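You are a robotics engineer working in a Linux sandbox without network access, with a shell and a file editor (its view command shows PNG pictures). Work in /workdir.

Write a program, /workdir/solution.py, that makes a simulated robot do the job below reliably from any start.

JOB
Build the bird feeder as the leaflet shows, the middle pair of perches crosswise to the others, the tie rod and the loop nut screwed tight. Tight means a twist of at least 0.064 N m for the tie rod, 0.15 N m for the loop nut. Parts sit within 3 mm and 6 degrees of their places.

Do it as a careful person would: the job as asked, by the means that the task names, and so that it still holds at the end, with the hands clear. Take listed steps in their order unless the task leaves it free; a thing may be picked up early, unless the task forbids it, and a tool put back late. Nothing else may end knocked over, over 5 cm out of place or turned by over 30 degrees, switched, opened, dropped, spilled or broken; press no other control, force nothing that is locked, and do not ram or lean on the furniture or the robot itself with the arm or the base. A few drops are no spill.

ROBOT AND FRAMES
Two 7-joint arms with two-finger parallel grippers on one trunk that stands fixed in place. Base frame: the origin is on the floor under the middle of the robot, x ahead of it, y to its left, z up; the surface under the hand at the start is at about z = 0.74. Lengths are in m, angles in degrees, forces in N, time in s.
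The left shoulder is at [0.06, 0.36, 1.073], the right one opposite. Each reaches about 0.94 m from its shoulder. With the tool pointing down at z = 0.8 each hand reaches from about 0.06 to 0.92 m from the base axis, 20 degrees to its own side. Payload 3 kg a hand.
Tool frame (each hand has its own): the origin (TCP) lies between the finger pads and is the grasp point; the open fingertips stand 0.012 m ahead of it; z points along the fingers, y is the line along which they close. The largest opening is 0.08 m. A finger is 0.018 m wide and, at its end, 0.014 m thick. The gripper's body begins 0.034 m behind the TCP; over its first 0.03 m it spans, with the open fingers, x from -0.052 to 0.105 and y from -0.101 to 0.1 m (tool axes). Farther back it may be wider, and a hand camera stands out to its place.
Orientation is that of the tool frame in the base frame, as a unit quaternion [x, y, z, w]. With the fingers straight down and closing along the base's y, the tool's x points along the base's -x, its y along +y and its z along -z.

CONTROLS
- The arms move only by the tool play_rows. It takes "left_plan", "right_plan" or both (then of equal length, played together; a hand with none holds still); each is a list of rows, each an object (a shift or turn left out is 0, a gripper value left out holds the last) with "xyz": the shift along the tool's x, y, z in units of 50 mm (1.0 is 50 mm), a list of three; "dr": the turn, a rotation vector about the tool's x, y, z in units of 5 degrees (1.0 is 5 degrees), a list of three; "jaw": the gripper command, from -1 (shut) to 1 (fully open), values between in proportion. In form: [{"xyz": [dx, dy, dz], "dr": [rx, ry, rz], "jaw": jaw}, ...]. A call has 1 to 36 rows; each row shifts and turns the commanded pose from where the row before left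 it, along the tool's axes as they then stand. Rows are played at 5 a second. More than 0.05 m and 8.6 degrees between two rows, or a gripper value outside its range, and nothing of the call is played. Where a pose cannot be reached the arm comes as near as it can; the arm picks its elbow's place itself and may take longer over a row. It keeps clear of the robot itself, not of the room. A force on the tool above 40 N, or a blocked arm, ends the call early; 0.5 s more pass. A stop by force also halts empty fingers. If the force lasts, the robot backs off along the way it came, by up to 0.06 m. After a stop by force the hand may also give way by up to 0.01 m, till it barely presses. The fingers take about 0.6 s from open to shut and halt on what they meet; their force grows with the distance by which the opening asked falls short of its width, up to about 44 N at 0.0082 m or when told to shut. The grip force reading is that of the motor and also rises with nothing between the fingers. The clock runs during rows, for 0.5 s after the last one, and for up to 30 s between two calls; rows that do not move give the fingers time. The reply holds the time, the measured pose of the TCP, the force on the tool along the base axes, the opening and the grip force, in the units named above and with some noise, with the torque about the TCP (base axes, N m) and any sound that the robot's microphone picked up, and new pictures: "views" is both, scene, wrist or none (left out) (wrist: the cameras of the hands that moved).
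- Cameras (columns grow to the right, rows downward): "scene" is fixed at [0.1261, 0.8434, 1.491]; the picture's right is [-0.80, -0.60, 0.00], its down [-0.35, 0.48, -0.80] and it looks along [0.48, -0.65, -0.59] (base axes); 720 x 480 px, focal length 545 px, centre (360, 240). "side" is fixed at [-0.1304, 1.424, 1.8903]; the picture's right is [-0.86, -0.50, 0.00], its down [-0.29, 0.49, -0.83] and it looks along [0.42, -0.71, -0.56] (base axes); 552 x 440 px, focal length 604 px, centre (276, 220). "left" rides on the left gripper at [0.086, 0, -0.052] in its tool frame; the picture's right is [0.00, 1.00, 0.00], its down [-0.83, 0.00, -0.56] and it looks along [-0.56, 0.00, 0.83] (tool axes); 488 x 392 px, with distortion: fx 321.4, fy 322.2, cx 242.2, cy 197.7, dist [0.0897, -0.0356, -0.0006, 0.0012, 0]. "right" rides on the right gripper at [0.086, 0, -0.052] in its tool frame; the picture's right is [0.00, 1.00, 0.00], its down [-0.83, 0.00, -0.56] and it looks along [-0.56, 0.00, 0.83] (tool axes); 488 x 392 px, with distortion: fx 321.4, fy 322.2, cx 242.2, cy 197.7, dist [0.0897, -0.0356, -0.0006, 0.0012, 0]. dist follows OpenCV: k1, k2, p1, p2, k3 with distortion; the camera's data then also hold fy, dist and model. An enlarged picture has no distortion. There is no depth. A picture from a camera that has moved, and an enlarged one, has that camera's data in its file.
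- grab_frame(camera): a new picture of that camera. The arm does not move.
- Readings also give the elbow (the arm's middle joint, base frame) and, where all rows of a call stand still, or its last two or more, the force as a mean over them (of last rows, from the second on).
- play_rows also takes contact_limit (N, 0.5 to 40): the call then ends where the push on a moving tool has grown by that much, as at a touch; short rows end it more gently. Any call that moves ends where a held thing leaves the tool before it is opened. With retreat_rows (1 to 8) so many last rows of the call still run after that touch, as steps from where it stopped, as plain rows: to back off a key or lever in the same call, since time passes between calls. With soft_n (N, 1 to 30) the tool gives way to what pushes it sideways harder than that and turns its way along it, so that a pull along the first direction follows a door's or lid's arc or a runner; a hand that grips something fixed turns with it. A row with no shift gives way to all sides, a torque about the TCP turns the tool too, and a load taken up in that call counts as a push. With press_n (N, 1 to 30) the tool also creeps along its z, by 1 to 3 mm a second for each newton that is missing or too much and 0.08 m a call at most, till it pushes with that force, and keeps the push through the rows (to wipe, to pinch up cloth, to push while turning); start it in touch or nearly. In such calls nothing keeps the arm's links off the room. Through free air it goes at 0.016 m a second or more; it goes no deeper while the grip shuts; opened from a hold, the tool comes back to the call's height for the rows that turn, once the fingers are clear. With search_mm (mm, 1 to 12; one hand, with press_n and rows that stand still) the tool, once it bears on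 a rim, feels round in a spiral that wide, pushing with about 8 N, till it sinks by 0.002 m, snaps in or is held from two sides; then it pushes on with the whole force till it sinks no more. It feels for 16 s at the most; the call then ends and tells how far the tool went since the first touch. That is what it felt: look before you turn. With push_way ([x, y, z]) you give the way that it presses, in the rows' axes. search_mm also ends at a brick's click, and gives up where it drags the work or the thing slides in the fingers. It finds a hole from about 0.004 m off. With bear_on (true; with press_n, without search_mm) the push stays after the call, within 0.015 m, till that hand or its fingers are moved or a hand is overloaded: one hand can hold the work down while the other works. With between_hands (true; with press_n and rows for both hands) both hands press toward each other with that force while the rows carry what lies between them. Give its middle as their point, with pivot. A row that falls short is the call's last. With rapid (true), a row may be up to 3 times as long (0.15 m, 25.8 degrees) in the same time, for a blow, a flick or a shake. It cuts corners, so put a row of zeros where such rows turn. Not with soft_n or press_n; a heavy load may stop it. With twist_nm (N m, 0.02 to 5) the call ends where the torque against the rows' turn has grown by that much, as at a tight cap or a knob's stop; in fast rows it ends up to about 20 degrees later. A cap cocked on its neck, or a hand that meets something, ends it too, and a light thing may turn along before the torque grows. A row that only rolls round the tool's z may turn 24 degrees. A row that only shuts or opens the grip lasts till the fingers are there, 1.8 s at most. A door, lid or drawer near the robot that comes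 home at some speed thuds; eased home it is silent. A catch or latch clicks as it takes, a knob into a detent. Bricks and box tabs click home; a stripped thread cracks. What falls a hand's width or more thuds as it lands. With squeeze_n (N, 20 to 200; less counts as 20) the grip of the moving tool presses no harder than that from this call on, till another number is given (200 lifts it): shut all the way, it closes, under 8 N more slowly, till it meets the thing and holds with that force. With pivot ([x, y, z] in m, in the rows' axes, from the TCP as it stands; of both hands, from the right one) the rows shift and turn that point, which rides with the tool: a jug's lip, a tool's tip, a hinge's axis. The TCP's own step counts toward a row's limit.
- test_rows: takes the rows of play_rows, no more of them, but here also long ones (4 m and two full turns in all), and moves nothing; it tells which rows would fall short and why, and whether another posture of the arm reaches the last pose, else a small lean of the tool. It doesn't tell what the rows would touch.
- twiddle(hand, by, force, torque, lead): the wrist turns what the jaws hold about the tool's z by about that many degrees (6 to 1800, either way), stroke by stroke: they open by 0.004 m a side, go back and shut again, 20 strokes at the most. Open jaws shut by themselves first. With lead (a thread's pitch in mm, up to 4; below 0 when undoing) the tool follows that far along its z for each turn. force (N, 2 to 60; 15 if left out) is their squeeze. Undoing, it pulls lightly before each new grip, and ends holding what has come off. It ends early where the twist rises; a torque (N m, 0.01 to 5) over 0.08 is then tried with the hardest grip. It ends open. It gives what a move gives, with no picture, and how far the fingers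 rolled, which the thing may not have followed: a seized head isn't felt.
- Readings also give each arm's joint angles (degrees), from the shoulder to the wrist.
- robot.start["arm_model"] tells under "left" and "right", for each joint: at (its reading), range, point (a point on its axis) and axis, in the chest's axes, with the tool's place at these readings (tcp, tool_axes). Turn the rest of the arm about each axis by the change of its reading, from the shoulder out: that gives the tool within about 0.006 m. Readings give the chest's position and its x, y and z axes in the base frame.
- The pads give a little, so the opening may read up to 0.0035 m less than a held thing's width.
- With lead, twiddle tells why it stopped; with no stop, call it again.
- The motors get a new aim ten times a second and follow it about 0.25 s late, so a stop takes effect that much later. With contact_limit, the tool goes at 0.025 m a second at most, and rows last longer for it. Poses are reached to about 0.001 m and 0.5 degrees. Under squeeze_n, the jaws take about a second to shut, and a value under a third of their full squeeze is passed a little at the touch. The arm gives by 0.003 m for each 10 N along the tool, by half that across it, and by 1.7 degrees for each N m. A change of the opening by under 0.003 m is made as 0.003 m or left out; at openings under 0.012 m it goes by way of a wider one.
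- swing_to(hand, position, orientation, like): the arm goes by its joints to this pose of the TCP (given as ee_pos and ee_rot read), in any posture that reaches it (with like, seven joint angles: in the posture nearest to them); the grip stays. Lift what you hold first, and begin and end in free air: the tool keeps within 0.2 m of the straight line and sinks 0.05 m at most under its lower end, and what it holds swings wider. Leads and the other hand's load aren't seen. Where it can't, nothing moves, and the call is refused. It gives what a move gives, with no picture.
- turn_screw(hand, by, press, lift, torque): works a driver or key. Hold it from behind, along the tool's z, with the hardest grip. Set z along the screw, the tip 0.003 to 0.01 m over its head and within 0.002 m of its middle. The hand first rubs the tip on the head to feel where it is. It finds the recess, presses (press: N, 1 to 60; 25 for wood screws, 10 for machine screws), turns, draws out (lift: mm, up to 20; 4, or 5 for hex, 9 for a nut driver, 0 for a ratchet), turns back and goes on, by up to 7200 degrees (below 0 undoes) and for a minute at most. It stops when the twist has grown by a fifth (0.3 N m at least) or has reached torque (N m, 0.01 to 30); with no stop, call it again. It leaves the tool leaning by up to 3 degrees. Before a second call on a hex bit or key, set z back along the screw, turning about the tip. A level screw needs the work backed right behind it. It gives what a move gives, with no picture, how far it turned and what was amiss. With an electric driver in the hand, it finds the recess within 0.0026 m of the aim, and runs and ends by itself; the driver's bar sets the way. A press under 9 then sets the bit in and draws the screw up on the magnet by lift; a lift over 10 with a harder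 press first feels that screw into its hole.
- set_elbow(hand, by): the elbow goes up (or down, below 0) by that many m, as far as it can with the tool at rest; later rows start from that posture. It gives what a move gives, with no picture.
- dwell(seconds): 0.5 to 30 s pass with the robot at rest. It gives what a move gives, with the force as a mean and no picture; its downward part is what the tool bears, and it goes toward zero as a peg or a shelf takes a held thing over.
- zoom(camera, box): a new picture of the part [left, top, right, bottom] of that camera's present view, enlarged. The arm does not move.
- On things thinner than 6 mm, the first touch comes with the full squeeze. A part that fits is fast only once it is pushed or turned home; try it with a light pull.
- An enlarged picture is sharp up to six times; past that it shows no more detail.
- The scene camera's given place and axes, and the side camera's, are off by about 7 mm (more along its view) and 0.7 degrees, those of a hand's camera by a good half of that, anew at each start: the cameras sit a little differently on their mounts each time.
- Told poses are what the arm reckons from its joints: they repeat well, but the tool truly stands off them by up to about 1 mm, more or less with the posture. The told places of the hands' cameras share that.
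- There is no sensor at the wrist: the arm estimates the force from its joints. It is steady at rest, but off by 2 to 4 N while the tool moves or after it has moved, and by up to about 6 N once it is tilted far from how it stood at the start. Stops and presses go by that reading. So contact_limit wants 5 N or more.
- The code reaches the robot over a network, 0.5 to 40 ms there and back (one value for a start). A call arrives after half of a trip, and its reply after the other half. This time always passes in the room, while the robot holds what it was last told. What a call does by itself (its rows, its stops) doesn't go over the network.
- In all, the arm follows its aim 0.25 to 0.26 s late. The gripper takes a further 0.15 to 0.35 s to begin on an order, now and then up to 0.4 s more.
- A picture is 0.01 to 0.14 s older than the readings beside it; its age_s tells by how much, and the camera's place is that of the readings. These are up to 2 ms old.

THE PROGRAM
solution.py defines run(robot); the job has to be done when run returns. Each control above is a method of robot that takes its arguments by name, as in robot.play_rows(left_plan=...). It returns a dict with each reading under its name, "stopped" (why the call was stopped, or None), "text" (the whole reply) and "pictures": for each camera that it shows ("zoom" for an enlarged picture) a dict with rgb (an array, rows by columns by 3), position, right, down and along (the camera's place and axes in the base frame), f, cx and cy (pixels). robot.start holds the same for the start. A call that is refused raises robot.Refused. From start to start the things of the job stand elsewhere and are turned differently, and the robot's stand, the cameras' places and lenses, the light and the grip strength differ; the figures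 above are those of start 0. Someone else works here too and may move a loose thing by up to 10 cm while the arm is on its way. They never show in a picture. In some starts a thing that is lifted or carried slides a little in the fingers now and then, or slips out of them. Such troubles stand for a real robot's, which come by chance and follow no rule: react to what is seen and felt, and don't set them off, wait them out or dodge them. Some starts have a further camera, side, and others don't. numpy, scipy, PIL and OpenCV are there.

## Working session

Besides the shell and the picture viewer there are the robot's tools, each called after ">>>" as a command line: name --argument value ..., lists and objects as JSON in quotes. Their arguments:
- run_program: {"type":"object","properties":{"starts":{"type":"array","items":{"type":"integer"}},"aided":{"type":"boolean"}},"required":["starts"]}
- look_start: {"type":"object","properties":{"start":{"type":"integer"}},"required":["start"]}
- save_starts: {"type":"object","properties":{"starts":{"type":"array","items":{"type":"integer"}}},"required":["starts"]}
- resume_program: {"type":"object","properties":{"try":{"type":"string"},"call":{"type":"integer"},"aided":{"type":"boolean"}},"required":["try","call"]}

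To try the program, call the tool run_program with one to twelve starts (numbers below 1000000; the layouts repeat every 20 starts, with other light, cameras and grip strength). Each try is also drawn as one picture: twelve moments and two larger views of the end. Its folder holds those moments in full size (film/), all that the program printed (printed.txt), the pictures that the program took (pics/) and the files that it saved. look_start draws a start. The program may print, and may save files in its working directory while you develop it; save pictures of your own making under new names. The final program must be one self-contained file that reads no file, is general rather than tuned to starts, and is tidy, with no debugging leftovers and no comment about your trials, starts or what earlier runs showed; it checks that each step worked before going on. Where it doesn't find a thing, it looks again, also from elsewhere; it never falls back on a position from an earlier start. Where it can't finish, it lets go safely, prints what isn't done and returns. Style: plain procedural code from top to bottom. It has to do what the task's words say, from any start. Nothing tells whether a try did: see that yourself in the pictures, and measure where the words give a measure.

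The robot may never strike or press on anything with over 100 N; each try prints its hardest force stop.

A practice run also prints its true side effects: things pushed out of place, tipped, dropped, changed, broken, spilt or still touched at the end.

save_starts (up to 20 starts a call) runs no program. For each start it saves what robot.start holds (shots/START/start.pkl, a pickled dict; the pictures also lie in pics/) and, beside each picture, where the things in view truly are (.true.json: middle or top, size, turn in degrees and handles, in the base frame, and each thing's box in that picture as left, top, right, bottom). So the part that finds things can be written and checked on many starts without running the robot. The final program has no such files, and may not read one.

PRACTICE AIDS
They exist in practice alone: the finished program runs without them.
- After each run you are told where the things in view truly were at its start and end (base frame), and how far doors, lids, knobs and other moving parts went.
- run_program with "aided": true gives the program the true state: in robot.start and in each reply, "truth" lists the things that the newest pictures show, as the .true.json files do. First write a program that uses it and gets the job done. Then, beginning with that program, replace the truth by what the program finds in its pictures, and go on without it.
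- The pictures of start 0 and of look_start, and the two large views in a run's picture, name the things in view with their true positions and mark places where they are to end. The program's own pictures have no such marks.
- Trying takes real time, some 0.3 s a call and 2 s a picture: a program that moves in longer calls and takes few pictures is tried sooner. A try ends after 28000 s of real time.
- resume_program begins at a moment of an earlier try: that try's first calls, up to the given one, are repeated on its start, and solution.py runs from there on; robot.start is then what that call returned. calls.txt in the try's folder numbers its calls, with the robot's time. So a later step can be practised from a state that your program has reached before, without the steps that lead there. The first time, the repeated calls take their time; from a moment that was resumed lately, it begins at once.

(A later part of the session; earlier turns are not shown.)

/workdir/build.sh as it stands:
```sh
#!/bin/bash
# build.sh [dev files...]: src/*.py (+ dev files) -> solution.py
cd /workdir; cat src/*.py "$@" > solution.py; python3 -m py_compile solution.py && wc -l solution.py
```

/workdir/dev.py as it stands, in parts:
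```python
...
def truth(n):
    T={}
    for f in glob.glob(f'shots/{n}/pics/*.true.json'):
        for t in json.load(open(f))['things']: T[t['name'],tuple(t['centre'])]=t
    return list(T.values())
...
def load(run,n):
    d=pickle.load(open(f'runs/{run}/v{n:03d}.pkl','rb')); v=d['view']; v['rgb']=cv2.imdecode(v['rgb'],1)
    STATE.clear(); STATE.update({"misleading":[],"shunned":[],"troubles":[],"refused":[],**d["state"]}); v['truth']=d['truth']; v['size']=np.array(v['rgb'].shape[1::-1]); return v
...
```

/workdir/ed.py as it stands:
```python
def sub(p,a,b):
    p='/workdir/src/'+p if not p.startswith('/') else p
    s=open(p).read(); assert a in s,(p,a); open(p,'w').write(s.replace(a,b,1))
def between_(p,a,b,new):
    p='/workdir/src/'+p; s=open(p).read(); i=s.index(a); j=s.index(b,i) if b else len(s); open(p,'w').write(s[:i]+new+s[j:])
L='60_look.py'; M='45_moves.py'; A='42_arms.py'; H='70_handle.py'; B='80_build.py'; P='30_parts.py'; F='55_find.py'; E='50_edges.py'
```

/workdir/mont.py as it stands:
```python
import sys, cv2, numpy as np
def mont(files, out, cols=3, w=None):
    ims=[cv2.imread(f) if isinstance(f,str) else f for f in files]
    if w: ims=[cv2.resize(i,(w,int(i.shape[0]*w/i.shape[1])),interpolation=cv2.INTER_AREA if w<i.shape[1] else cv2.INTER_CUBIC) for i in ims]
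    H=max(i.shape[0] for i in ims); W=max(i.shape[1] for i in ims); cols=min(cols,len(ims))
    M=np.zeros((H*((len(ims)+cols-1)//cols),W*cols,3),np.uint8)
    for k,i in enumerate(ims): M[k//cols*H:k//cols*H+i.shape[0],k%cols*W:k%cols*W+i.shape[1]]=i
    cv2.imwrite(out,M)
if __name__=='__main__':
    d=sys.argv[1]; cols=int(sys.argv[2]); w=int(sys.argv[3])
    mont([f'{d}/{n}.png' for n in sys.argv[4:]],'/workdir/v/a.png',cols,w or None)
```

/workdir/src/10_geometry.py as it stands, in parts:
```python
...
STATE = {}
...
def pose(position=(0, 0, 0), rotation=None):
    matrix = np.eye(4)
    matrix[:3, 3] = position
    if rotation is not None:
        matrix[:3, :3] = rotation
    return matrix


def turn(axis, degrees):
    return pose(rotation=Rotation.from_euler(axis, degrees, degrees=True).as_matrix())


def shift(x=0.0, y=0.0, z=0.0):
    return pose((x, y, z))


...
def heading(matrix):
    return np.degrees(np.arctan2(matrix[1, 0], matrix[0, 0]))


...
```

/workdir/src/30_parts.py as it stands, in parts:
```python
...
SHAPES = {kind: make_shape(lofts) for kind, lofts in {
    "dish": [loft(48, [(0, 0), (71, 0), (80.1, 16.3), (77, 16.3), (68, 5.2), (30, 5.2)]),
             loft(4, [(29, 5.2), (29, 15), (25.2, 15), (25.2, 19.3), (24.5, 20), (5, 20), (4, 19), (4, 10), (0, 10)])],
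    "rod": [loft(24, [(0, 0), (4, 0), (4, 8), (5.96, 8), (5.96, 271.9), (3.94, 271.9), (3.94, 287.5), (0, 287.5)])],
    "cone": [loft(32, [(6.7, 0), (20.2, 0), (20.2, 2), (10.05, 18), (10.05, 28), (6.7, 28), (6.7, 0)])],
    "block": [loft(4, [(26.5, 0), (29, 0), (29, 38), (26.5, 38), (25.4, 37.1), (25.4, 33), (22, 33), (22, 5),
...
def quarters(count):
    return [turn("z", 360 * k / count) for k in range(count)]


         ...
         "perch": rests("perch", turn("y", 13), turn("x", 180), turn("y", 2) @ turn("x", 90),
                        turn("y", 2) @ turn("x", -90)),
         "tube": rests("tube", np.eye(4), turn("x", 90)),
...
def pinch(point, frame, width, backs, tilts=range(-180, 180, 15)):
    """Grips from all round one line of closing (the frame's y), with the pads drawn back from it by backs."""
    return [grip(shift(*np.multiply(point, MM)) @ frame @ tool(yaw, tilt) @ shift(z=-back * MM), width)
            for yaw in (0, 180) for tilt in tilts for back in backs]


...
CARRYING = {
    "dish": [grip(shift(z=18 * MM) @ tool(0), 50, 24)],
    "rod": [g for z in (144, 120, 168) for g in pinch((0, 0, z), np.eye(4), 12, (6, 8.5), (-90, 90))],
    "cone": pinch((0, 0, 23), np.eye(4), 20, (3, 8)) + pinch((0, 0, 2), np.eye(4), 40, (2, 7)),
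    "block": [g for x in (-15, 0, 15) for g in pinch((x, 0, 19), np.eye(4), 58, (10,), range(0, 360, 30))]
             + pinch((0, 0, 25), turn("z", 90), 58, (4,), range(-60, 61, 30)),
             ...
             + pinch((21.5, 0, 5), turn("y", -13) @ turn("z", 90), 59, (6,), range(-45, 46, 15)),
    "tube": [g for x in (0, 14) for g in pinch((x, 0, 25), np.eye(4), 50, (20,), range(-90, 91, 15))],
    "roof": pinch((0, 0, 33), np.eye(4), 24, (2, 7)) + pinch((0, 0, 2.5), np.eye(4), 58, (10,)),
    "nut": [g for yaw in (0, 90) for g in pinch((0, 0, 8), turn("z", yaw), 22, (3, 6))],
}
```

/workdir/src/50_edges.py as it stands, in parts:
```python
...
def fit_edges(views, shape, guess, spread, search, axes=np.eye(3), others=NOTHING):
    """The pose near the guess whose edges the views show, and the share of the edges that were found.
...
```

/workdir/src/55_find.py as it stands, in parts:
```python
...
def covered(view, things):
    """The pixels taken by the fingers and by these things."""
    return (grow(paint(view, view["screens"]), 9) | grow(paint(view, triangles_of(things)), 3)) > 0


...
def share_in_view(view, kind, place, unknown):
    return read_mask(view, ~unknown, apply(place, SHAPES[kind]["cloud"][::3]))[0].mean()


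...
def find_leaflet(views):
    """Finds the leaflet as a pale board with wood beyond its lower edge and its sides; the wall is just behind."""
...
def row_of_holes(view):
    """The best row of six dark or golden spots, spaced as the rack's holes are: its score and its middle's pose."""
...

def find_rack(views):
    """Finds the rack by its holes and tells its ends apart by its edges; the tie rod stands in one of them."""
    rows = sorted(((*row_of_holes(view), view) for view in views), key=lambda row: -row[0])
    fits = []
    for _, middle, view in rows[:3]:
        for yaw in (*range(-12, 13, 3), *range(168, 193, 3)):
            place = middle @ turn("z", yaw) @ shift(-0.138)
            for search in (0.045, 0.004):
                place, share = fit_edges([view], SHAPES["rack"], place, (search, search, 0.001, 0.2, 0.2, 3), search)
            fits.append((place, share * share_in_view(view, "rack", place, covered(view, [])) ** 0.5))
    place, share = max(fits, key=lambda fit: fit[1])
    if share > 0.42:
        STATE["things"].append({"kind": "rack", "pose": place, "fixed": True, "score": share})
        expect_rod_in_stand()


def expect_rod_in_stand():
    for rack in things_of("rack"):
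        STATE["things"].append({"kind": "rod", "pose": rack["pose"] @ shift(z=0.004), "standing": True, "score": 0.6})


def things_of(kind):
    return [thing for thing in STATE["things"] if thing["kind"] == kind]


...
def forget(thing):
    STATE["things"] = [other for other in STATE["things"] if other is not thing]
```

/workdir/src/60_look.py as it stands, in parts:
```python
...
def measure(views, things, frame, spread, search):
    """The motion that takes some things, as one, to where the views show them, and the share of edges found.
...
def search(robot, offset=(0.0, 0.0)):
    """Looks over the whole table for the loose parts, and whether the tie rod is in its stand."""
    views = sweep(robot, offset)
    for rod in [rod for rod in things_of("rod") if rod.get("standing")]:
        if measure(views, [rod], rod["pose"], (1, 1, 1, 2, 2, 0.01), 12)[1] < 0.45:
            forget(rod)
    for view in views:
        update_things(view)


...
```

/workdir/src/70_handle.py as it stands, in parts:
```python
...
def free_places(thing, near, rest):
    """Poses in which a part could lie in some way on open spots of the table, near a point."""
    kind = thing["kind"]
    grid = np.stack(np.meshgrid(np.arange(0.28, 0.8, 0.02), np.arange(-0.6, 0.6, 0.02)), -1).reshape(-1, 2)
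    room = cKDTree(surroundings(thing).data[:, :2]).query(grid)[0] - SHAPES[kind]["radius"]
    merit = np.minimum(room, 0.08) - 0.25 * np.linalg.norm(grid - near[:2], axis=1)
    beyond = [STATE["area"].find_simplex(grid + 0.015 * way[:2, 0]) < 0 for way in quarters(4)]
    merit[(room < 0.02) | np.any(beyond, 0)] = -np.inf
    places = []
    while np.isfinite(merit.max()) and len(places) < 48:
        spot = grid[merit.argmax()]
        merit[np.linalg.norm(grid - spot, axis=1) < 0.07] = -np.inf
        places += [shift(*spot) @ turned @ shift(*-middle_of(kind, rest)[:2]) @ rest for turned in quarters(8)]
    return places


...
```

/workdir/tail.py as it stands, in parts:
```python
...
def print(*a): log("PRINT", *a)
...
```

View /workdir/v/a.png

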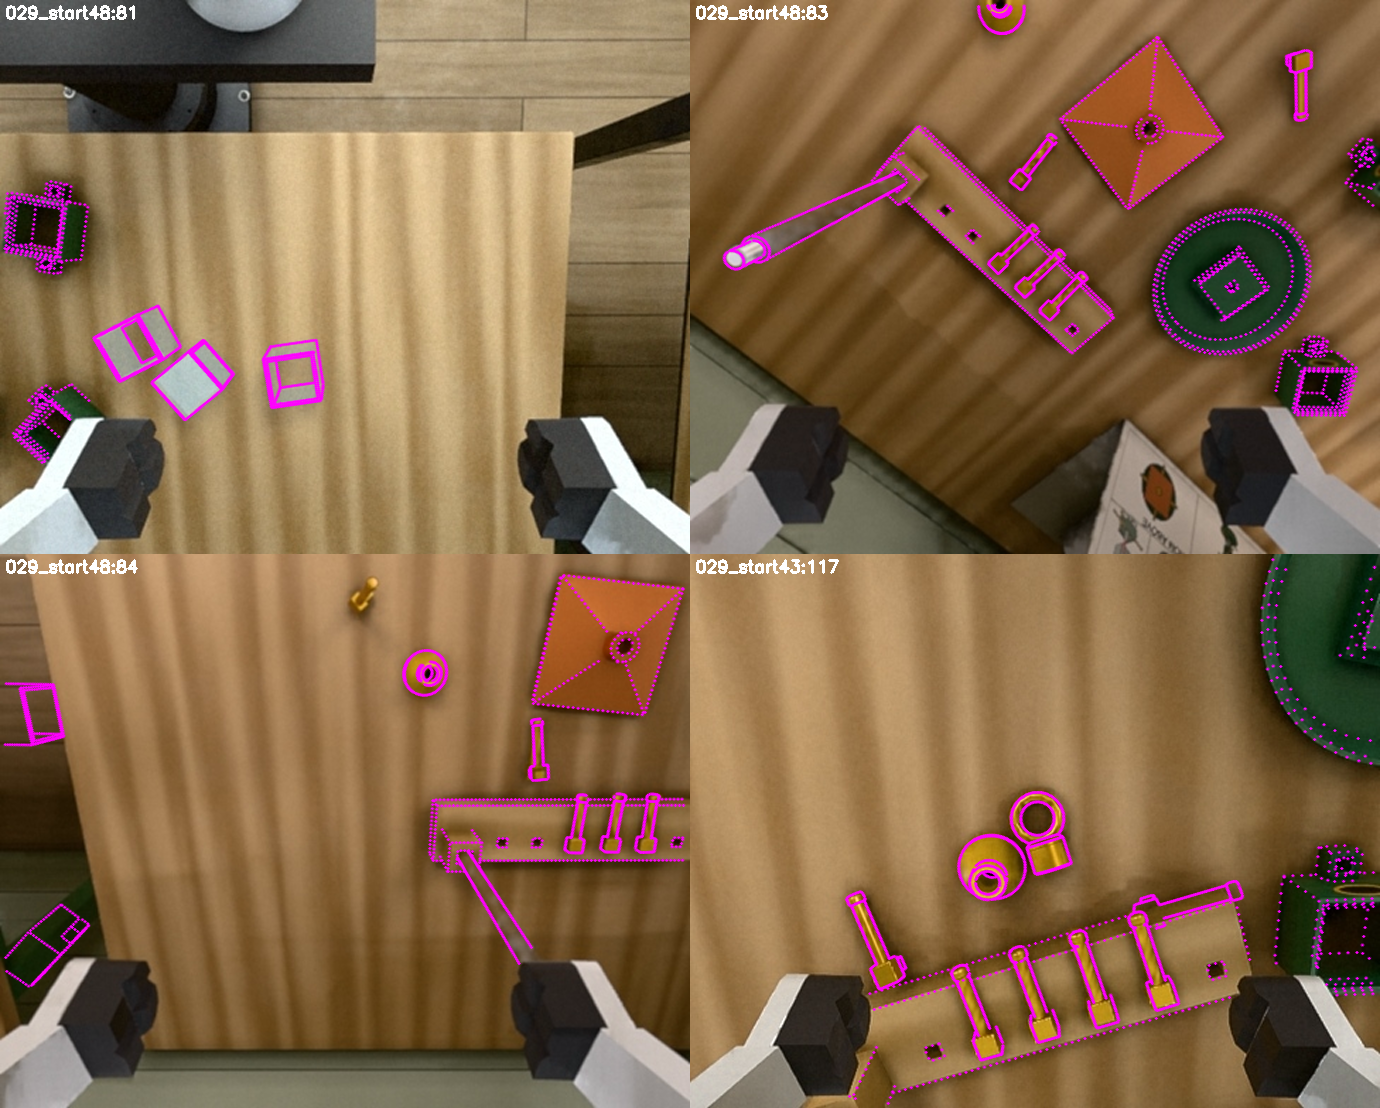

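```bash
cd /workdir && cat > t46.py <<'E'
exec(open('dev.py').read())
run=sys.argv[1]
views=[load(run,n) for n in range(1,9)]
find_leaflet(views); print([(t['kind'],t['pose'][:3,3],t['score']) for t in STATE['things']],STATE['wall'])
for v in views:
    s,m=row_of_holes(v); print(v['id'],round(float(s),2),m[:2,3],round(heading(m)))
find_rack(views); print([(t['kind'],t['pose'][:3,3],t['score']) for t in STATE['things']])
ims=[cv2.resize(v['rgb'][:,:,::-1],(460,370)) for v in views[2:]]
cv2.imwrite('v/a.png',np.vstack([np.hstack(ims[:3]),np.hstack(ims[3:])]))
E
python3 t46.py 029_start45; cat src/50_edges.py
```

```text
[('leaflet', array([0.7996, 0.2889, 0.7347]), np.float64(0.7904761904761904))] 1.0495987078967532
1 1.0 [ 0.698 -0.096] 74
2 0.63 [0.578 0.352] 54
3 0.61 [0.564 0.324] 62
4 0.65 [ 0.462 -0.086] 92
5 1.0 [ 0.7   -0.108] 76
6 0.89 [ 0.998 -0.518] 90
7 0.86 [ 0.376 -0.646] 0
8 0.67 [ 0.65  -0.128] 76
[('leaflet', array([0.7996, 0.2889, 0.7347]), np.float64(0.7904761904761904)), ('rack', array([ 1.058 , -0.3804,  0.7402]), np.float64(0.6198814465079586)), ('rod', array([ 1.058 , -0.3804,  0.7442]), 0.6)]
# ---------------------------------------------------------------- fitting shapes to the edges in a picture

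NOTHING = np.zeros((0, 3, 3))


def project(view, points):
    """Pixels and depths of points of the base frame."""
    local = (np.asarray(points) - view["pose"][:3, 3]) @ view["pose"][:3, :3]
    depth = np.maximum(local[..., 2], 0.005)
    return view["f"] * local[..., :2] / depth[..., None] + view["centre"], depth


def point_at(view, pixel, height):
    """Where the ray through a pixel meets a level plane."""
    ray = view["pose"][:3, :3] @ np.append((np.asarray(pixel) - view["centre"]) / view["f"], 1.0)
    return view["pose"][:3, 3] + ray * (height - view["pose"][2, 3]) / min(ray[2], -0.05)


def inside(view, pixels, margin=0):
    return np.all((pixels >= margin) & (pixels <= view["size"] - 1 - margin), axis=-1)


def hidden(view, points, triangles):
    """Which points lie behind one of the triangles."""
    pixels, depth = project(view, points)
    corner, corner_depth = project(view, triangles)
    side, other = corner[:, 1] - corner[:, 0], corner[:, 2] - corner[:, 0]
    area = side[:, 0] * other[:, 1] - side[:, 1] * other[:, 0]
    keep = ((area < -1e-6) & np.all(corner.max(1) >= pixels.min(0), 1) & np.all(corner.min(1) <= pixels.max(0), 1)
            & (corner_depth.min(1) > 0.005))
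    corner, near, side, other, area = corner[keep], 1 / corner_depth[keep], side[keep], other[keep], area[keep]
    x, y = pixels[:, :1] - corner[:, 0, 0], pixels[:, 1:] - corner[:, 0, 1]
    u, v = (x * other[:, 1] - y * other[:, 0]) / area, (y * side[:, 0] - x * side[:, 1]) / area
    nearness = near[:, 0] + u * (near[:, 1] - near[:, 0]) + v * (near[:, 2] - near[:, 0])
    return np.any((u >= 0) & (v >= 0) & (u + v <= 1) & (nearness * (depth[:, None] - 0.0008) > 1), axis=1)


def edge_samples(view, shape, place, others=NOTHING, count=350):
    """Points along the edges of a shape that the view shows, and the edges' directions, in the shape's frame."""
    eye = apply(inverse(place), view["pose"][:3, 3])
    facing = np.sum(shape["normals"] * unit(eye - shape["ends"].mean(1))[:, None], 2)
    outline = facing[:, 0] * facing[:, 1] < 0
    ends = shape["ends"][outline | (shape["crease"] & (facing.min(1) > 0.1))]
    if not len(ends):
        return np.zeros((2, 0, 3))
    seen = project(view, apply(place, ends))[0]
    length = np.minimum(np.linalg.norm(seen[:, 1] - seen[:, 0], axis=1), 600) + 1e-9
    total = np.cumsum(length)
    along = np.arange(0.5, min(2 * count, total[-1])) / min(2 * count, total[-1]) * total[-1]
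    index = np.minimum(np.searchsorted(total, along), len(ends) - 1)
    direction = ends[index, 1] - ends[index, 0]
    points, direction = ends[index, 1] - direction * ((total[index] - along) / length[index])[:, None], unit(direction)
    keep = inside(view, project(view, apply(place, points))[0], 3)
    if keep.any():
        triangles = np.concatenate([apply(place, shape["triangles"]), view["screens"], others])
        keep[keep] = ~hidden(view, apply(place, points[keep]), triangles)
    return points[keep], direction[keep]


def edge_normals(view, place, points, directions):
    pixels = project(view, apply(place, points))[0]
    along = unit(project(view, apply(place, points + directions * 1e-4))[0] - pixels)
    return pixels, along[:, ::-1] * [1, -1]


def edge_strength(view, pixels, normals):
    """How clearly (0 to 1) the picture has an edge with these normals at these pixels."""
    if "slopes" not in view:
        image = cv2.GaussianBlur(np.sqrt(view["rgb"].astype(np.float32) + 10) * 22, (0, 0), 1.0)
        slopes = [cv2.Sobel(image, cv2.CV_32F, *order, ksize=3) / 8 for order in ((1, 0), (0, 1))]
        view["slopes"] = slopes
        view["grain"] = max(0.25, float(np.median(np.linalg.norm(slopes[0], axis=2))))
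    x, y = pixels[..., 0].astype(np.float32), pixels[..., 1].astype(np.float32)
    dx, dy = (cv2.remap(slope, x, y, cv2.INTER_LINEAR) for slope in view["slopes"])
    nx, ny = normals[:, 0, None, None], normals[:, 1, None, None]
    across = np.linalg.norm(dx * nx + dy * ny, axis=-1) - 0.7 * np.linalg.norm(dx * ny - dy * nx, axis=-1)
    across = np.maximum(across - view["grain"], 0)
    return across / (across + 3 * view["grain"] + 1.5)


def match_edges(view, pixels, normals, reach):
    """For each point the offset along its normal to the likeliest edge within reach, and that edge's strength."""
    steps = np.arange(-int(2 * reach) - 4, int(2 * reach) + 5) * 0.5
    strength = edge_strength(view, pixels[:, None] + normals[:, None] * steps[:, None], normals)
    before, here, after = strength[:, :-2], strength[:, 1:-1], strength[:, 2:]
    merit = here * ((here > before) & (here >= after)) * np.exp(-(steps[1:-1] / reach) ** 2)
    best = (np.arange(len(pixels)), merit.argmax(1))
    fine = 0.25 * (after[best] - before[best]) / np.maximum(2 * here[best] - before[best] - after[best], 1e-6)
    return steps[1:-1][best[1]] + np.clip(fine, -0.25, 0.25), here[best] * (merit[best] > 0)


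def edge_slopes(view, place, points, normals):
    """How far (pixels) each edge moves with a shift and a turn (base axes, about the place's origin)."""
    world = apply(place, points)
    local = (world - view["pose"][:3, 3]) @ view["pose"][:3, :3]
    slope = np.column_stack([normals, -np.sum(normals * local[:, :2], 1) / local[:, 2]]) * view["f"] / local[:, 2:]
    slope = slope @ view["pose"][:3, :3].T
    return np.hstack([slope, np.cross(world - place[:3, 3], slope)])


def rough_offsets(view, pixels, normals, slopes, reach):
    """Offsets that lay the points best on edges: a slide within reach, and the two likeliest changes of outline."""
    pitch = max(1.5, reach / 11)
    steps = np.arange(-round(reach / pitch), round(reach / pitch) + 1) * pitch
    slides = np.stack(np.meshgrid(steps, steps), -1).reshape(-1, 2)
    slopes = slopes - normals @ np.linalg.lstsq(normals, slopes, rcond=None)[0]
    modes, sizes = np.linalg.svd(slopes, full_matrices=False)[:2]
    counts = np.minimum((sizes[:2] / np.sqrt(len(pixels)) * 0.8).astype(int), (5, 3))
    every, best = slice(None, None, 1 + len(pixels) // 130), (-1.0, None)
    for steps in np.ndindex(*(2 * counts + 1)):
        amounts = (steps - counts) * 1.7 / (counts + 0.5)
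        offsets = modes[:, :2] @ (sizes[:2] * amounts)
        score = edge_strength(view, (pixels + normals * offsets[:, None])[every, None] + slides, normals[every]).mean(0)
        score *= 1 - 0.15 * np.sum(slides ** 2, 1) / reach ** 2 - 0.03 * amounts @ amounts
        if score.max() > best[0]:
            best = (score.max(), offsets + normals @ slides[score.argmax()])
    return best[1]


def edge_equations(view, place, points, directions, reach):
    """Weighted equations for the shift and turn that lay each point on the likeliest edge within reach."""
    pixels, normals = edge_normals(view, place, points, directions)
    offsets, strength = match_edges(view, pixels, normals, reach)
    scale = np.sqrt(strength / (1 + (offsets / (0.4 * reach)) ** 2) * 40 / max(len(points), 150)) / max(0.3 * reach, 0.5)
    return edge_slopes(view, place, points, normals) * scale[:, None], offsets * scale


def rough_equations(view, place, points, directions, basis, search):
    pixels, normals = edge_normals(view, place, points, directions)
    slopes = edge_slopes(view, place, points, normals)
    reach = max(search * view["f"] / project(view, apply(place, points))[1].mean(), 2.0)
    scale = 5 / np.sqrt(max(len(points), 150))
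    return slopes * scale, rough_offsets(view, pixels, normals, slopes @ basis, reach) * scale


def fit_edges(views, shape, guess, spread, search, axes=np.eye(3), others=NOTHING):
    """The pose near the guess whose edges the views show, and the share of the edges that were found.

    spread: how far the guess may be off along (m) and about (degrees) the base's axes, or the given ones.
    search: how far (m) from the guess the edges are looked for. others: triangles that may hide edges.
    """
    basis = np.kron(np.eye(2), axes) * np.r_[spread[:3], np.radians(spread[3:])]
    amounts, place, found = np.zeros(6), guess, 0.0
    for stage in (None, 5.0, 3.5, 2.5, 1.8):
        samples = [(view, *edge_samples(view, shape, place, others)) for view in views]
        samples = [sample for sample in samples if len(sample[1]) >= 12]
        if not samples:
            return guess, 0.0
        for _ in range(3 if stage else 1):
            equations = [edge_equations(view, place, *edges, stage) if stage
                         else rough_equations(view, place, *edges, basis, search) for view, *edges in samples]
            matrix, offsets = np.vstack([e[0] for e in equations]) @ basis, np.concatenate([e[1] for e in equations])
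            amounts = amounts + np.linalg.solve(matrix.T @ matrix + np.eye(6), matrix.T @ offsets - amounts)
            change = basis @ amounts
            place = pose(guess[:3, 3] + change[:3], twist(change)[:3, :3] @ guess[:3, :3])
    matches = [match_edges(view, *edge_normals(view, place, points, directions), 1.5)
               for view, points, directions in samples]
    found = np.mean(np.concatenate([(np.abs(offset) < 1.2) & (strength > 0.2) for offset, strength in matches]))
    return place, float(found)
```

View /workdir/v/a.png

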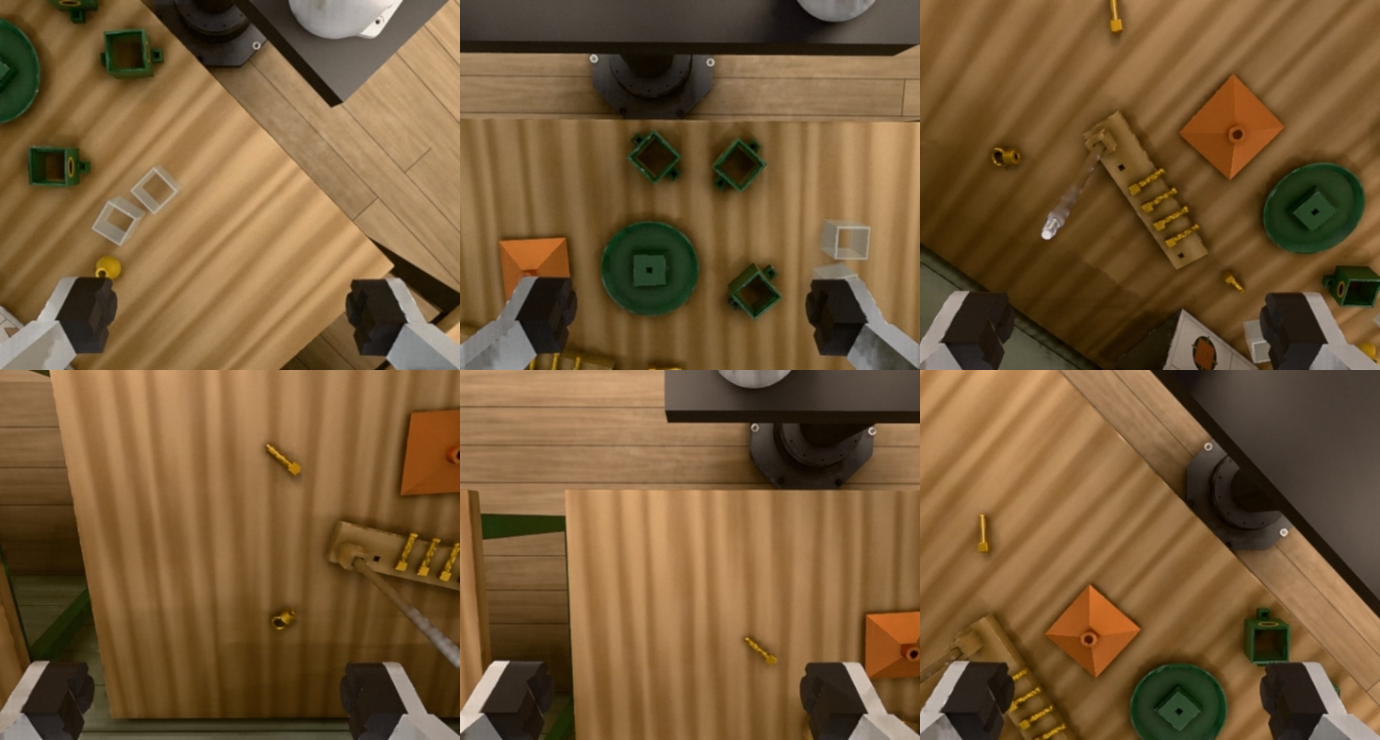

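```bash
cd /workdir && cat > t47.py <<'E'
exec(open('dev.py').read())
import warnings; warnings.simplefilter('ignore')
seen=set()
for d in sorted(glob.glob('runs/0*/v008.pkl'),reverse=True):
    run=d.split('/')[1]; n=int(run.split('start')[1])
    if n in seen or not os.path.exists(f'runs/{run}/v001.pkl'): continue
    try: views=[load(run,k) for k in range(1,9)]
    except Exception as e: continue
    if STATE['things'] or 'told' not in views[0]: continue
    seen.add(n)
    if len(sys.argv)>1 and n%2!=int(sys.argv[1]): continue
    rod=[t for t in truth(n%20) if t['name']=='tie rod'][0]['centre'][:2]
    find_leaflet(views); t=time.time()
    rows = sorted(((*row_of_holes(view), view) for view in views), key=lambda row: -row[0]); out=[]
    for s, middle, view in rows[:3]:
        fits=[]
        for yaw in (*range(-12, 13, 3), *range(168, 193, 3)):
            place = middle @ turn("z", yaw) @ shift(-0.138)
            for search in (0.045, 0.004):
                place, share = fit_edges([view], SHAPES["rack"], place, (search, search, 0.001, 0.2, 0.2, 3), search)
            fits.append((place, share * share_in_view(view, "rack", place, covered(view, [])) ** 0.5))
        place,share=max(fits,key=lambda f:f[1])
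        rs=[]
        for v in views:
            p=place@shift(z=.004); siv=share_in_view(v,'rod',p,covered(v,[]))
            if siv>.4: rs.append(round(fit_edges([v],SHAPES['rod'],p,(.006,.006,.001,1.5,1.5,.01),.01)[1],2))
        out.append(f"v{view['id']} row {s:.2f} sh {share:.2f} err {np.linalg.norm(place[:2,3]-rod)*1000:.0f} rod {rs}")
    print(run,f"wall {STATE['wall']:.2f}",' | '.join(out),flush=True)
E
(python3 t47.py 0 > /tmp/a0.txt &  python3 t47.py 1 > /tmp/a1.txt; wait); cat /tmp/a0.txt /tmp/a1.txt | cut -c1-220
```

```text
029_start48 wall 0.98 v5 row 1.00 sh 0.61 err 1 rod [0.51, 0.45] | v6 row 0.95 sh 0.64 err 0 rod [0.53, 0.48] | v1 row 0.79 sh 0.19 err 347 rod [0.13, 0.25]
028_start38 wall 0.96 v5 row 1.00 sh 0.66 err 2 rod [0.66, 0.59] | v6 row 1.00 sh 0.79 err 5 rod [0.64, 0.6] | v8 row 0.79 sh 0.40 err 305 rod [0.11, 0.12]
028_start36 wall 1.07 v5 row 1.00 sh 0.70 err 6 rod [0.76, 0.55, 0.48] | v6 row 1.00 sh 0.62 err 7 rod [0.76, 0.57, 0.48] | v8 row 0.98 sh 0.60 err 4 rod [0.71, 0.53, 0.45]
028_start34 wall 0.94 v5 row 1.00 sh 0.80 err 5 rod [0.71, 0.47, 0.66] | v7 row 1.00 sh 0.45 err 228 rod [0.17, 0.16] | v8 row 1.00 sh 0.50 err 237 rod [0.08, 0.11]
027_start18 wall 0.96 v5 row 1.00 sh 0.84 err 3 rod [0.73, 0.58] | v6 row 1.00 sh 0.74 err 4 rod [0.73, 0.58] | v7 row 0.86 sh 0.47 err 478 rod [0.41]
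027_start16 wall 1.07 v5 row 1.00 sh 0.70 err 9 rod [0.71, 0.43, 0.36] | v8 row 1.00 sh 0.53 err 4 rod [0.7, 0.52, 0.36] | v6 row 0.95 sh 0.54 err 10 rod [0.7, 0.51, 0.43]
027_start14 wall 0.94 v5 row 1.00 sh 0.77 err 5 rod [0.62, 0.61, 0.47, 0.68] | v6 row 1.00 sh 0.55 err 25 rod [0.4, 0.43, 0.43] | v8 row 1.00 sh 0.66 err 5 rod [0.6, 0.61, 0.46, 0.62]
025_start22 wall 1.11 v5 row 1.00 sh 0.77 err 7 rod [0.62, 0.6, 0.49, 0.56] | v6 row 1.00 sh 0.63 err 5 rod [0.48, 0.6, 0.58, 0.64] | v8 row 1.00 sh 0.58 err 10 rod [0.63, 0.6, 0.49, 0.55]
025_start12 wall 0.99 v5 row 1.00 sh 0.80 err 2 rod [0.57, 0.74, 0.54] | v8 row 0.99 sh 0.68 err 2 rod [0.62, 0.74, 0.57] | v1 row 0.94 sh 0.39 err 274 rod [0.11, 0.36]
024_start26 wall 1.01 v5 row 1.00 sh 0.49 err 4 rod [0.51, 0.37] | v6 row 1.00 sh 0.42 err 2 rod [0.51, 0.36] | v1 row 0.94 sh 0.45 err 12 rod [0.5, 0.32]
024_start24 wall 1.03 v5 row 1.00 sh 0.65 err 5 rod [0.7, 0.55] | v6 row 1.00 sh 0.55 err 3 rod [0.59, 0.58] | v8 row 0.83 sh 0.36 err 228 rod [0.15, 0.18]
024_start20 wall 1.01 v5 row 1.00 sh 0.63 err 6 rod [0.61, 0.5] | v6 row 1.00 sh 0.59 err 5 rod [0.59, 0.51] | v8 row 0.96 sh 0.49 err 4 rod [0.58, 0.5]
022_start8 wall 0.98 v5 row 1.00 sh 0.65 err 3 rod [0.7, 0.53] | v6 row 0.98 sh 0.69 err 3 rod [0.59, 0.51] | v1 row 0.79 sh 0.25 err 74 rod [0.15, 0.13]
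022_start10 wall 1.06 v5 row 0.96 sh 0.74 err 2 rod [0.63, 0.56] | v6 row 0.96 sh 0.68 err 3 rod [0.63, 0.55] | v7 row 0.79 sh 0.40 err 477 rod [0.56, 0.14]
020_start2 wall 1.11 v5 row 1.00 sh 0.79 err 7 rod [0.67, 0.59, 0.56, 0.51] | v6 row 1.00 sh 0.66 err 9 rod [0.59, 0.58, 0.58, 0.53] | v8 row 0.98 sh 0.64 err 5 rod [0.67, 0.58, 0.55, 0.51]
016_start0 wall 1.01 v5 row 1.00 sh 0.63 err 5 rod [0.78, 0.61] | v6 row 1.00 sh 0.62 err 4 rod [0.68, 0.61] | v8 row 0.99 sh 0.47 err 9 rod [0.63, 0.61]
015_start6 wall 1.00 v5 row 1.00 sh 0.52 err 6 rod [0.43, 0.33] | v6 row 0.97 sh 0.46 err 1 rod [0.44, 0.39] | v1 row 0.95 sh 0.50 err 9 rod [0.43, 0.41]
029_start45 wall 1.05 v1 row 1.00 sh 0.56 err 5 rod [0.49, 0.59] | v5 row 1.00 sh 0.61 err 6 rod [0.52, 0.57] | v6 row 0.89 sh 0.62 err 413 rod []
029_start43 wall 1.08 v5 row 1.00 sh 0.72 err 6 rod [0.63, 0.48] | v6 row 0.96 sh 0.63 err 5 rod [0.63, 0.49] | v1 row 0.79 sh 0.42 err 93 rod [0.12, 0.12]
029_start41 wall 1.04 v5 row 1.00 sh 0.71 err 7 rod [0.71] | v6 row 1.00 sh 0.61 err 3 rod [0.72] | v7 row 1.00 sh 0.55 err 5 rod [0.71]
028_start39 wall 1.01 v5 row 1.00 sh 0.58 err 3 rod [0.54, 0.48] | v1 row 0.89 sh 0.43 err 7 rod [0.5, 0.48] | v8 row 0.79 sh 0.25 err 225 rod [0.19, 0.19]
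028_start37 wall 1.02 v1 row 1.00 sh 0.57 err 232 rod [0.22, 0.13] | v5 row 1.00 sh 0.64 err 3 rod [0.59] | v6 row 0.99 sh 0.33 err 208 rod [0.25, 0.23]
028_start35 wall 1.08 v5 row 1.00 sh 0.68 err 2 rod [0.73, 0.63] | v6 row 1.00 sh 0.64 err 2 rod [0.73, 0.61] | v2 row 0.84 sh 0.30 err 550 rod [0.39]
027_start17 wall 1.02 v1 row 1.00 sh 0.59 err 5 rod [0.44] | v5 row 1.00 sh 0.45 err 239 rod [0.21, 0.1] | v6 row 0.89 sh 0.44 err 9 rod [0.47]
027_start15 wall 1.08 v6 row 1.00 sh 0.61 err 6 rod [0.71, 0.54] | v5 row 0.98 sh 0.77 err 7 rod [0.79, 0.56] | v8 row 0.87 sh 0.54 err 9 rod [0.63, 0.56]
026_start19 wall 1.00 v1 row 1.00 sh 0.50 err 11 rod [0.66, 0.61] | v5 row 1.00 sh 0.59 err 6 rod [0.66, 0.64] | v8 row 0.88 sh 0.43 err 207 rod [0.28, 0.26]
025_start27 wall 0.99 v5 row 1.00 sh 0.52 err 3 rod [0.56, 0.55] | v6 row 1.00 sh 0.48 err 8 rod [0.59, 0.47] | v2 row 0.77 sh 0.39 err 613 rod [0.49, 0.26]
025_start13 wall 0.98 v6 row 1.00 sh 0.64 err 5 rod [0.66, 0.61] | v8 row 1.00 sh 0.62 err 7 rod [0.66, 0.6] | v5 row 0.97 sh 0.68 err 6 rod [0.66, 0.61]
025_start11 wall 0.87 v5 row 1.00 sh 0.69 err 4 rod [0.68, 0.59, 0.61] | v8 row 1.00 sh 0.58 err 5 rod [0.71, 0.58, 0.61] | v4 row 0.95 sh 0.42 err 10 rod [0.54, 0.58, 0.58]
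024_start29 wall 0.94 v5 row 1.00 sh 0.80 err 10 rod [0.76, 0.75, 0.59] | v6 row 1.00 sh 0.72 err 13 rod [0.76, 0.59] | v8 row 1.00 sh 0.74 err 10 rod [0.75, 0.58]
022_start5 wall 1.05 v1 row 1.00 sh 0.53 err 8 rod [0.66, 0.64] | v5 row 1.00 sh 0.65 err 3 rod [0.64, 0.63] | v7 row 0.88 sh 0.31 err 540 rod [0.34]
022_start3 wall 1.06 v5 row 1.00 sh 0.71 err 2 rod [0.63, 0.57] | v6 row 1.00 sh 0.65 err 3 rod [0.63, 0.57] | v1 row 0.86 sh 0.41 err 84 rod [0.23, 0.08]
022_start1 wall 1.03 v5 row 1.00 sh 0.65 err 4 rod [0.54] | v6 row 1.00 sh 0.59 err 2 rod [0.55] | v7 row 0.95 sh 0.34 err 241 rod [0.22, 0.08, 0.22]
020_start9 wall 0.93 v5 row 1.00 sh 0.76 err 4 rod [0.71, 0.71, 0.61, 0.51] | v6 row 1.00 sh 0.73 err 4 rod [0.75, 0.69, 0.61, 0.51] | v8 row 1.00 sh 0.74 err 5 rod [0.71, 0.62, 0.49]
```

```bash
cd /workdir && cat > e42.py <<'E'
from ed import *
between_(F,'def find_rack(views):','def expect_rod_in_stand','''def rod_shown(views, rack):
    """The share of the tie rod's edges that some views show over the stand of a rack at a pose."""
    place = rack @ shift(z=0.004)
    shares = [fit_edges([view], SHAPES["rod"], place, (0.006, 0.006, 0.001, 1.5, 1.5, 0.01), 0.01)[1]
              for view in views if share_in_view(view, "rod", place, covered(view, [])) > 0.4]
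    return sum(shares) / max(len(shares), 1)


def fit_rack(view, guess):
    for search in (0.045, 0.004):
        guess, share = fit_edges([view], SHAPES["rack"], guess, (search, search, 0.001, 0.2, 0.2, 3), search)
    return guess, share * share_in_view(view, "rack", guess, covered(view, [])) ** 0.5


def find_rack(views):
    """Finds the rack by its holes, its edges and the tie rod that stands in one of its ends."""
    rows = sorted(((*row_of_holes(view), view) for view in views), key=lambda row: -row[0])
    fits = []
    for score, middle, view in rows[:4]:
        for end in quarters(2):
            place, share = max((fit_rack(view, middle @ end @ turn("z", yaw) @ shift(-0.138))
                                for yaw in range(-12, 13, 3)), key=lambda fit: fit[1])
            fits.append((place, score * (share + rod_shown(views, place)) / 2))
    place, score = max(fits, key=lambda fit: fit[1])
    if score > 0.39:
        STATE["things"].append({"kind": "rack", "pose": place, "fixed": True, "score": score})
        expect_rod_in_stand()


''')
sub(P,'''                        turn("y", 2) @ turn("x", -90)),''','''                        turn("y", 2) @ turn("x", -90), turn("y", -75), turn("y", -90)),''')
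sub(P,'''range(-90, 91, 15))],
    "roof"''','''range(-90, 91, 15))]
            + pinch((23.5, 0, 25), turn("y", 90) @ turn("z", 90), 50, (0,), (-20, 0, 20)),
    "roof"''')
sub(H,'merit[(room < 0.02)','merit[(room < 0.008)')
E
python3 e42.py; cat > t48.py <<'E'
exec(open('dev.py').read())
for g in CARRYING['tube'][-6:]: print(g['pose'][:3,3],g['pose'][:3,1].round(2),g['pose'][:3,2].round(2))
# rod in stand check: present / absent
for run,first in (('029_start41',21),('029_start41',36),('029_start43',21),('029_start43',47),('029_start48',21),('029_start48',46),('028_start38',29),('028_start38',67),('028_start38',95),('025_start22',20)):
    vs=[load(run,n) for n in range(first,first+14)]; vs=[v for v in vs if v['f']<400 and v['pose'][2,3]>1.12]
    for t in things_of('rod'):
        if t.get('standing'): forget(t)
    expect_rod_in_stand(); rod=STATE['things'][-1]
    print(run,len(vs),round(measure(vs, [rod], rod["pose"], (1, 1, 1, 2, 2, 0.01), 12)[1],2),round(rod_shown(vs,things_of('rack')[0]['pose']),2))
E
python3 t48.py; cat > t49.py <<'E'
exec(open('dev.py').read())
import warnings; warnings.simplefilter('ignore')
seen=set()
for d in sorted(glob.glob('runs/0*/v008.pkl'),reverse=True):
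    run=d.split('/')[1]; n=int(run.split('start')[1])
    if n in seen or not os.path.exists(f'runs/{run}/v001.pkl'): continue
    try: views=[load(run,k) for k in range(1,9)]
    except Exception as e: continue
    if STATE['things'] or 'told' not in views[0]: continue
    seen.add(n)
    if len(sys.argv)>1 and n%2!=int(sys.argv[1]): continue
    rod=[t for t in truth(n%20) if t['name']=='tie rod'][0]['centre'][:2]
    find_leaflet(views); find_rack(views)
    print(n,[(round(float(t['score']),2),round(np.linalg.norm(t['pose'][:2,3]-rod)*1000)) for t in things_of('rack')],'leaf',[round(float(t['score']),2) for t in things_of('leaflet')],end='; ',flush=True)
E
(python3 t49.py 0 > /tmp/a0.txt &  python3 t49.py 1 > /tmp/a1.txt; wait); cat /tmp/a0.txt /tmp/a1.txt
```

```text
[0.0235 0.     0.025 ] [-0.  0.  1.] [-0.94 -0.34 -0.  ]
[0.0235 0.     0.025 ] [-0.  0.  1.] [-1.  0. -0.]
[0.0235 0.     0.025 ] [-0.  0.  1.] [-0.94  0.34 -0.  ]
[0.0235 0.     0.025 ] [ 0. -0. -1.] [-0.94  0.34 -0.  ]
[0.0235 0.     0.025 ] [ 0. -0. -1.] [-1. -0. -0.]
[0.0235 0.     0.025 ] [ 0. -0. -1.] [-0.94 -0.34 -0.  ]
029_start41 8 0.71 0.64
029_start41 8 0.73 0.64
029_start43 9 0.72 0.61
029_start43 8 0.67 0.59
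029_start48 9 0.63 0.54
029_start48 8 0.59 0.51
028_start38 5 0.0 0.0
028_start38 3 0.0 0.0
028_start38 4 0.0 0.0
025_start22 13 0.6 0.57
48 [(0.55, 1)] leaf [0.76]; 38 [(0.7, 5)] leaf [0.73]; 36 [(0.65, 6)] leaf [0.73]; 34 [(0.71, 5)] leaf [0.78]; 18 [(0.75, 3)] leaf [0.73]; 16 [(0.6, 9)] leaf [0.76]; 14 [(0.68, 5)] leaf [0.76]; 22 [(0.67, 7)] leaf [0.71]; 12 [(0.71, 2)] leaf [0.76]; 26 [(0.46, 4)] leaf [0.76]; 24 [(0.64, 5)] leaf [0.72]; 20 [(0.59, 6)] leaf [0.75]; 8 [(0.63, 3)] leaf [0.8]; 10 [(0.64, 2)] leaf [0.76]; 2 [(0.69, 7)] leaf [0.71]; 0 [(0.66, 5)] leaf [0.73]; 6 [(0.45, 6)] leaf [0.71]; 45 [(0.58, 6)] leaf [0.79]; 43 [(0.64, 6)] leaf [0.65]; 41 [(0.71, 7)] leaf [0.71]; 39 [(0.54, 3)] leaf [0.76]; 37 [(0.61, 3)] leaf [0.78]; 35 [(0.68, 2)] leaf [0.77]; 17 [(0.52, 5)] leaf [0.78]; 15 [(0.71, 7)] leaf [0.74]; 19 [(0.62, 6)] leaf [0.76]; 27 [(0.54, 3)] leaf [0.82]; 13 [(0.64, 6)] leaf [0.71]; 11 [(0.66, 4)] leaf [0.83]; 29 [(0.75, 10)] leaf [0.77]; 5 [(0.64, 3)] leaf [0.78]; 3 [(0.66, 2)] leaf [0.7]; 1 [(0.59, 4)] leaf [0.8]; 9 [(0.7, 4)] leaf [0.77]; 
```

```bash
cd /workdir && grep -hE "fit rod \[[0-9]+, [0-9]+, [0-9]+, [0-9]+" runs/02[5-9]*/log.txt | sed -E 's/.*\] ([01]\.[0-9]+) \[.*/\1/' | sort -n | tr '\n' ' '; sed -i 's/(1, 1, 1, 2, 2, 0.01), 12)\[1\] < 0.45/(1, 1, 1, 2, 2, 0.01), 12)[1] < 0.38/' src/60_look.py; ./build.sh tail.py
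```

```text
0.00 0.09 0.10 0.24 0.34 0.56 0.56 0.57 0.57 0.58 0.60 0.60 0.61 0.63 0.64 0.65 0.66 0.67 0.68 0.69 0.70 0.70 0.71 0.72 0.72 0.73 0.74 0.75 0.75 0.82 2479 solution.py
```

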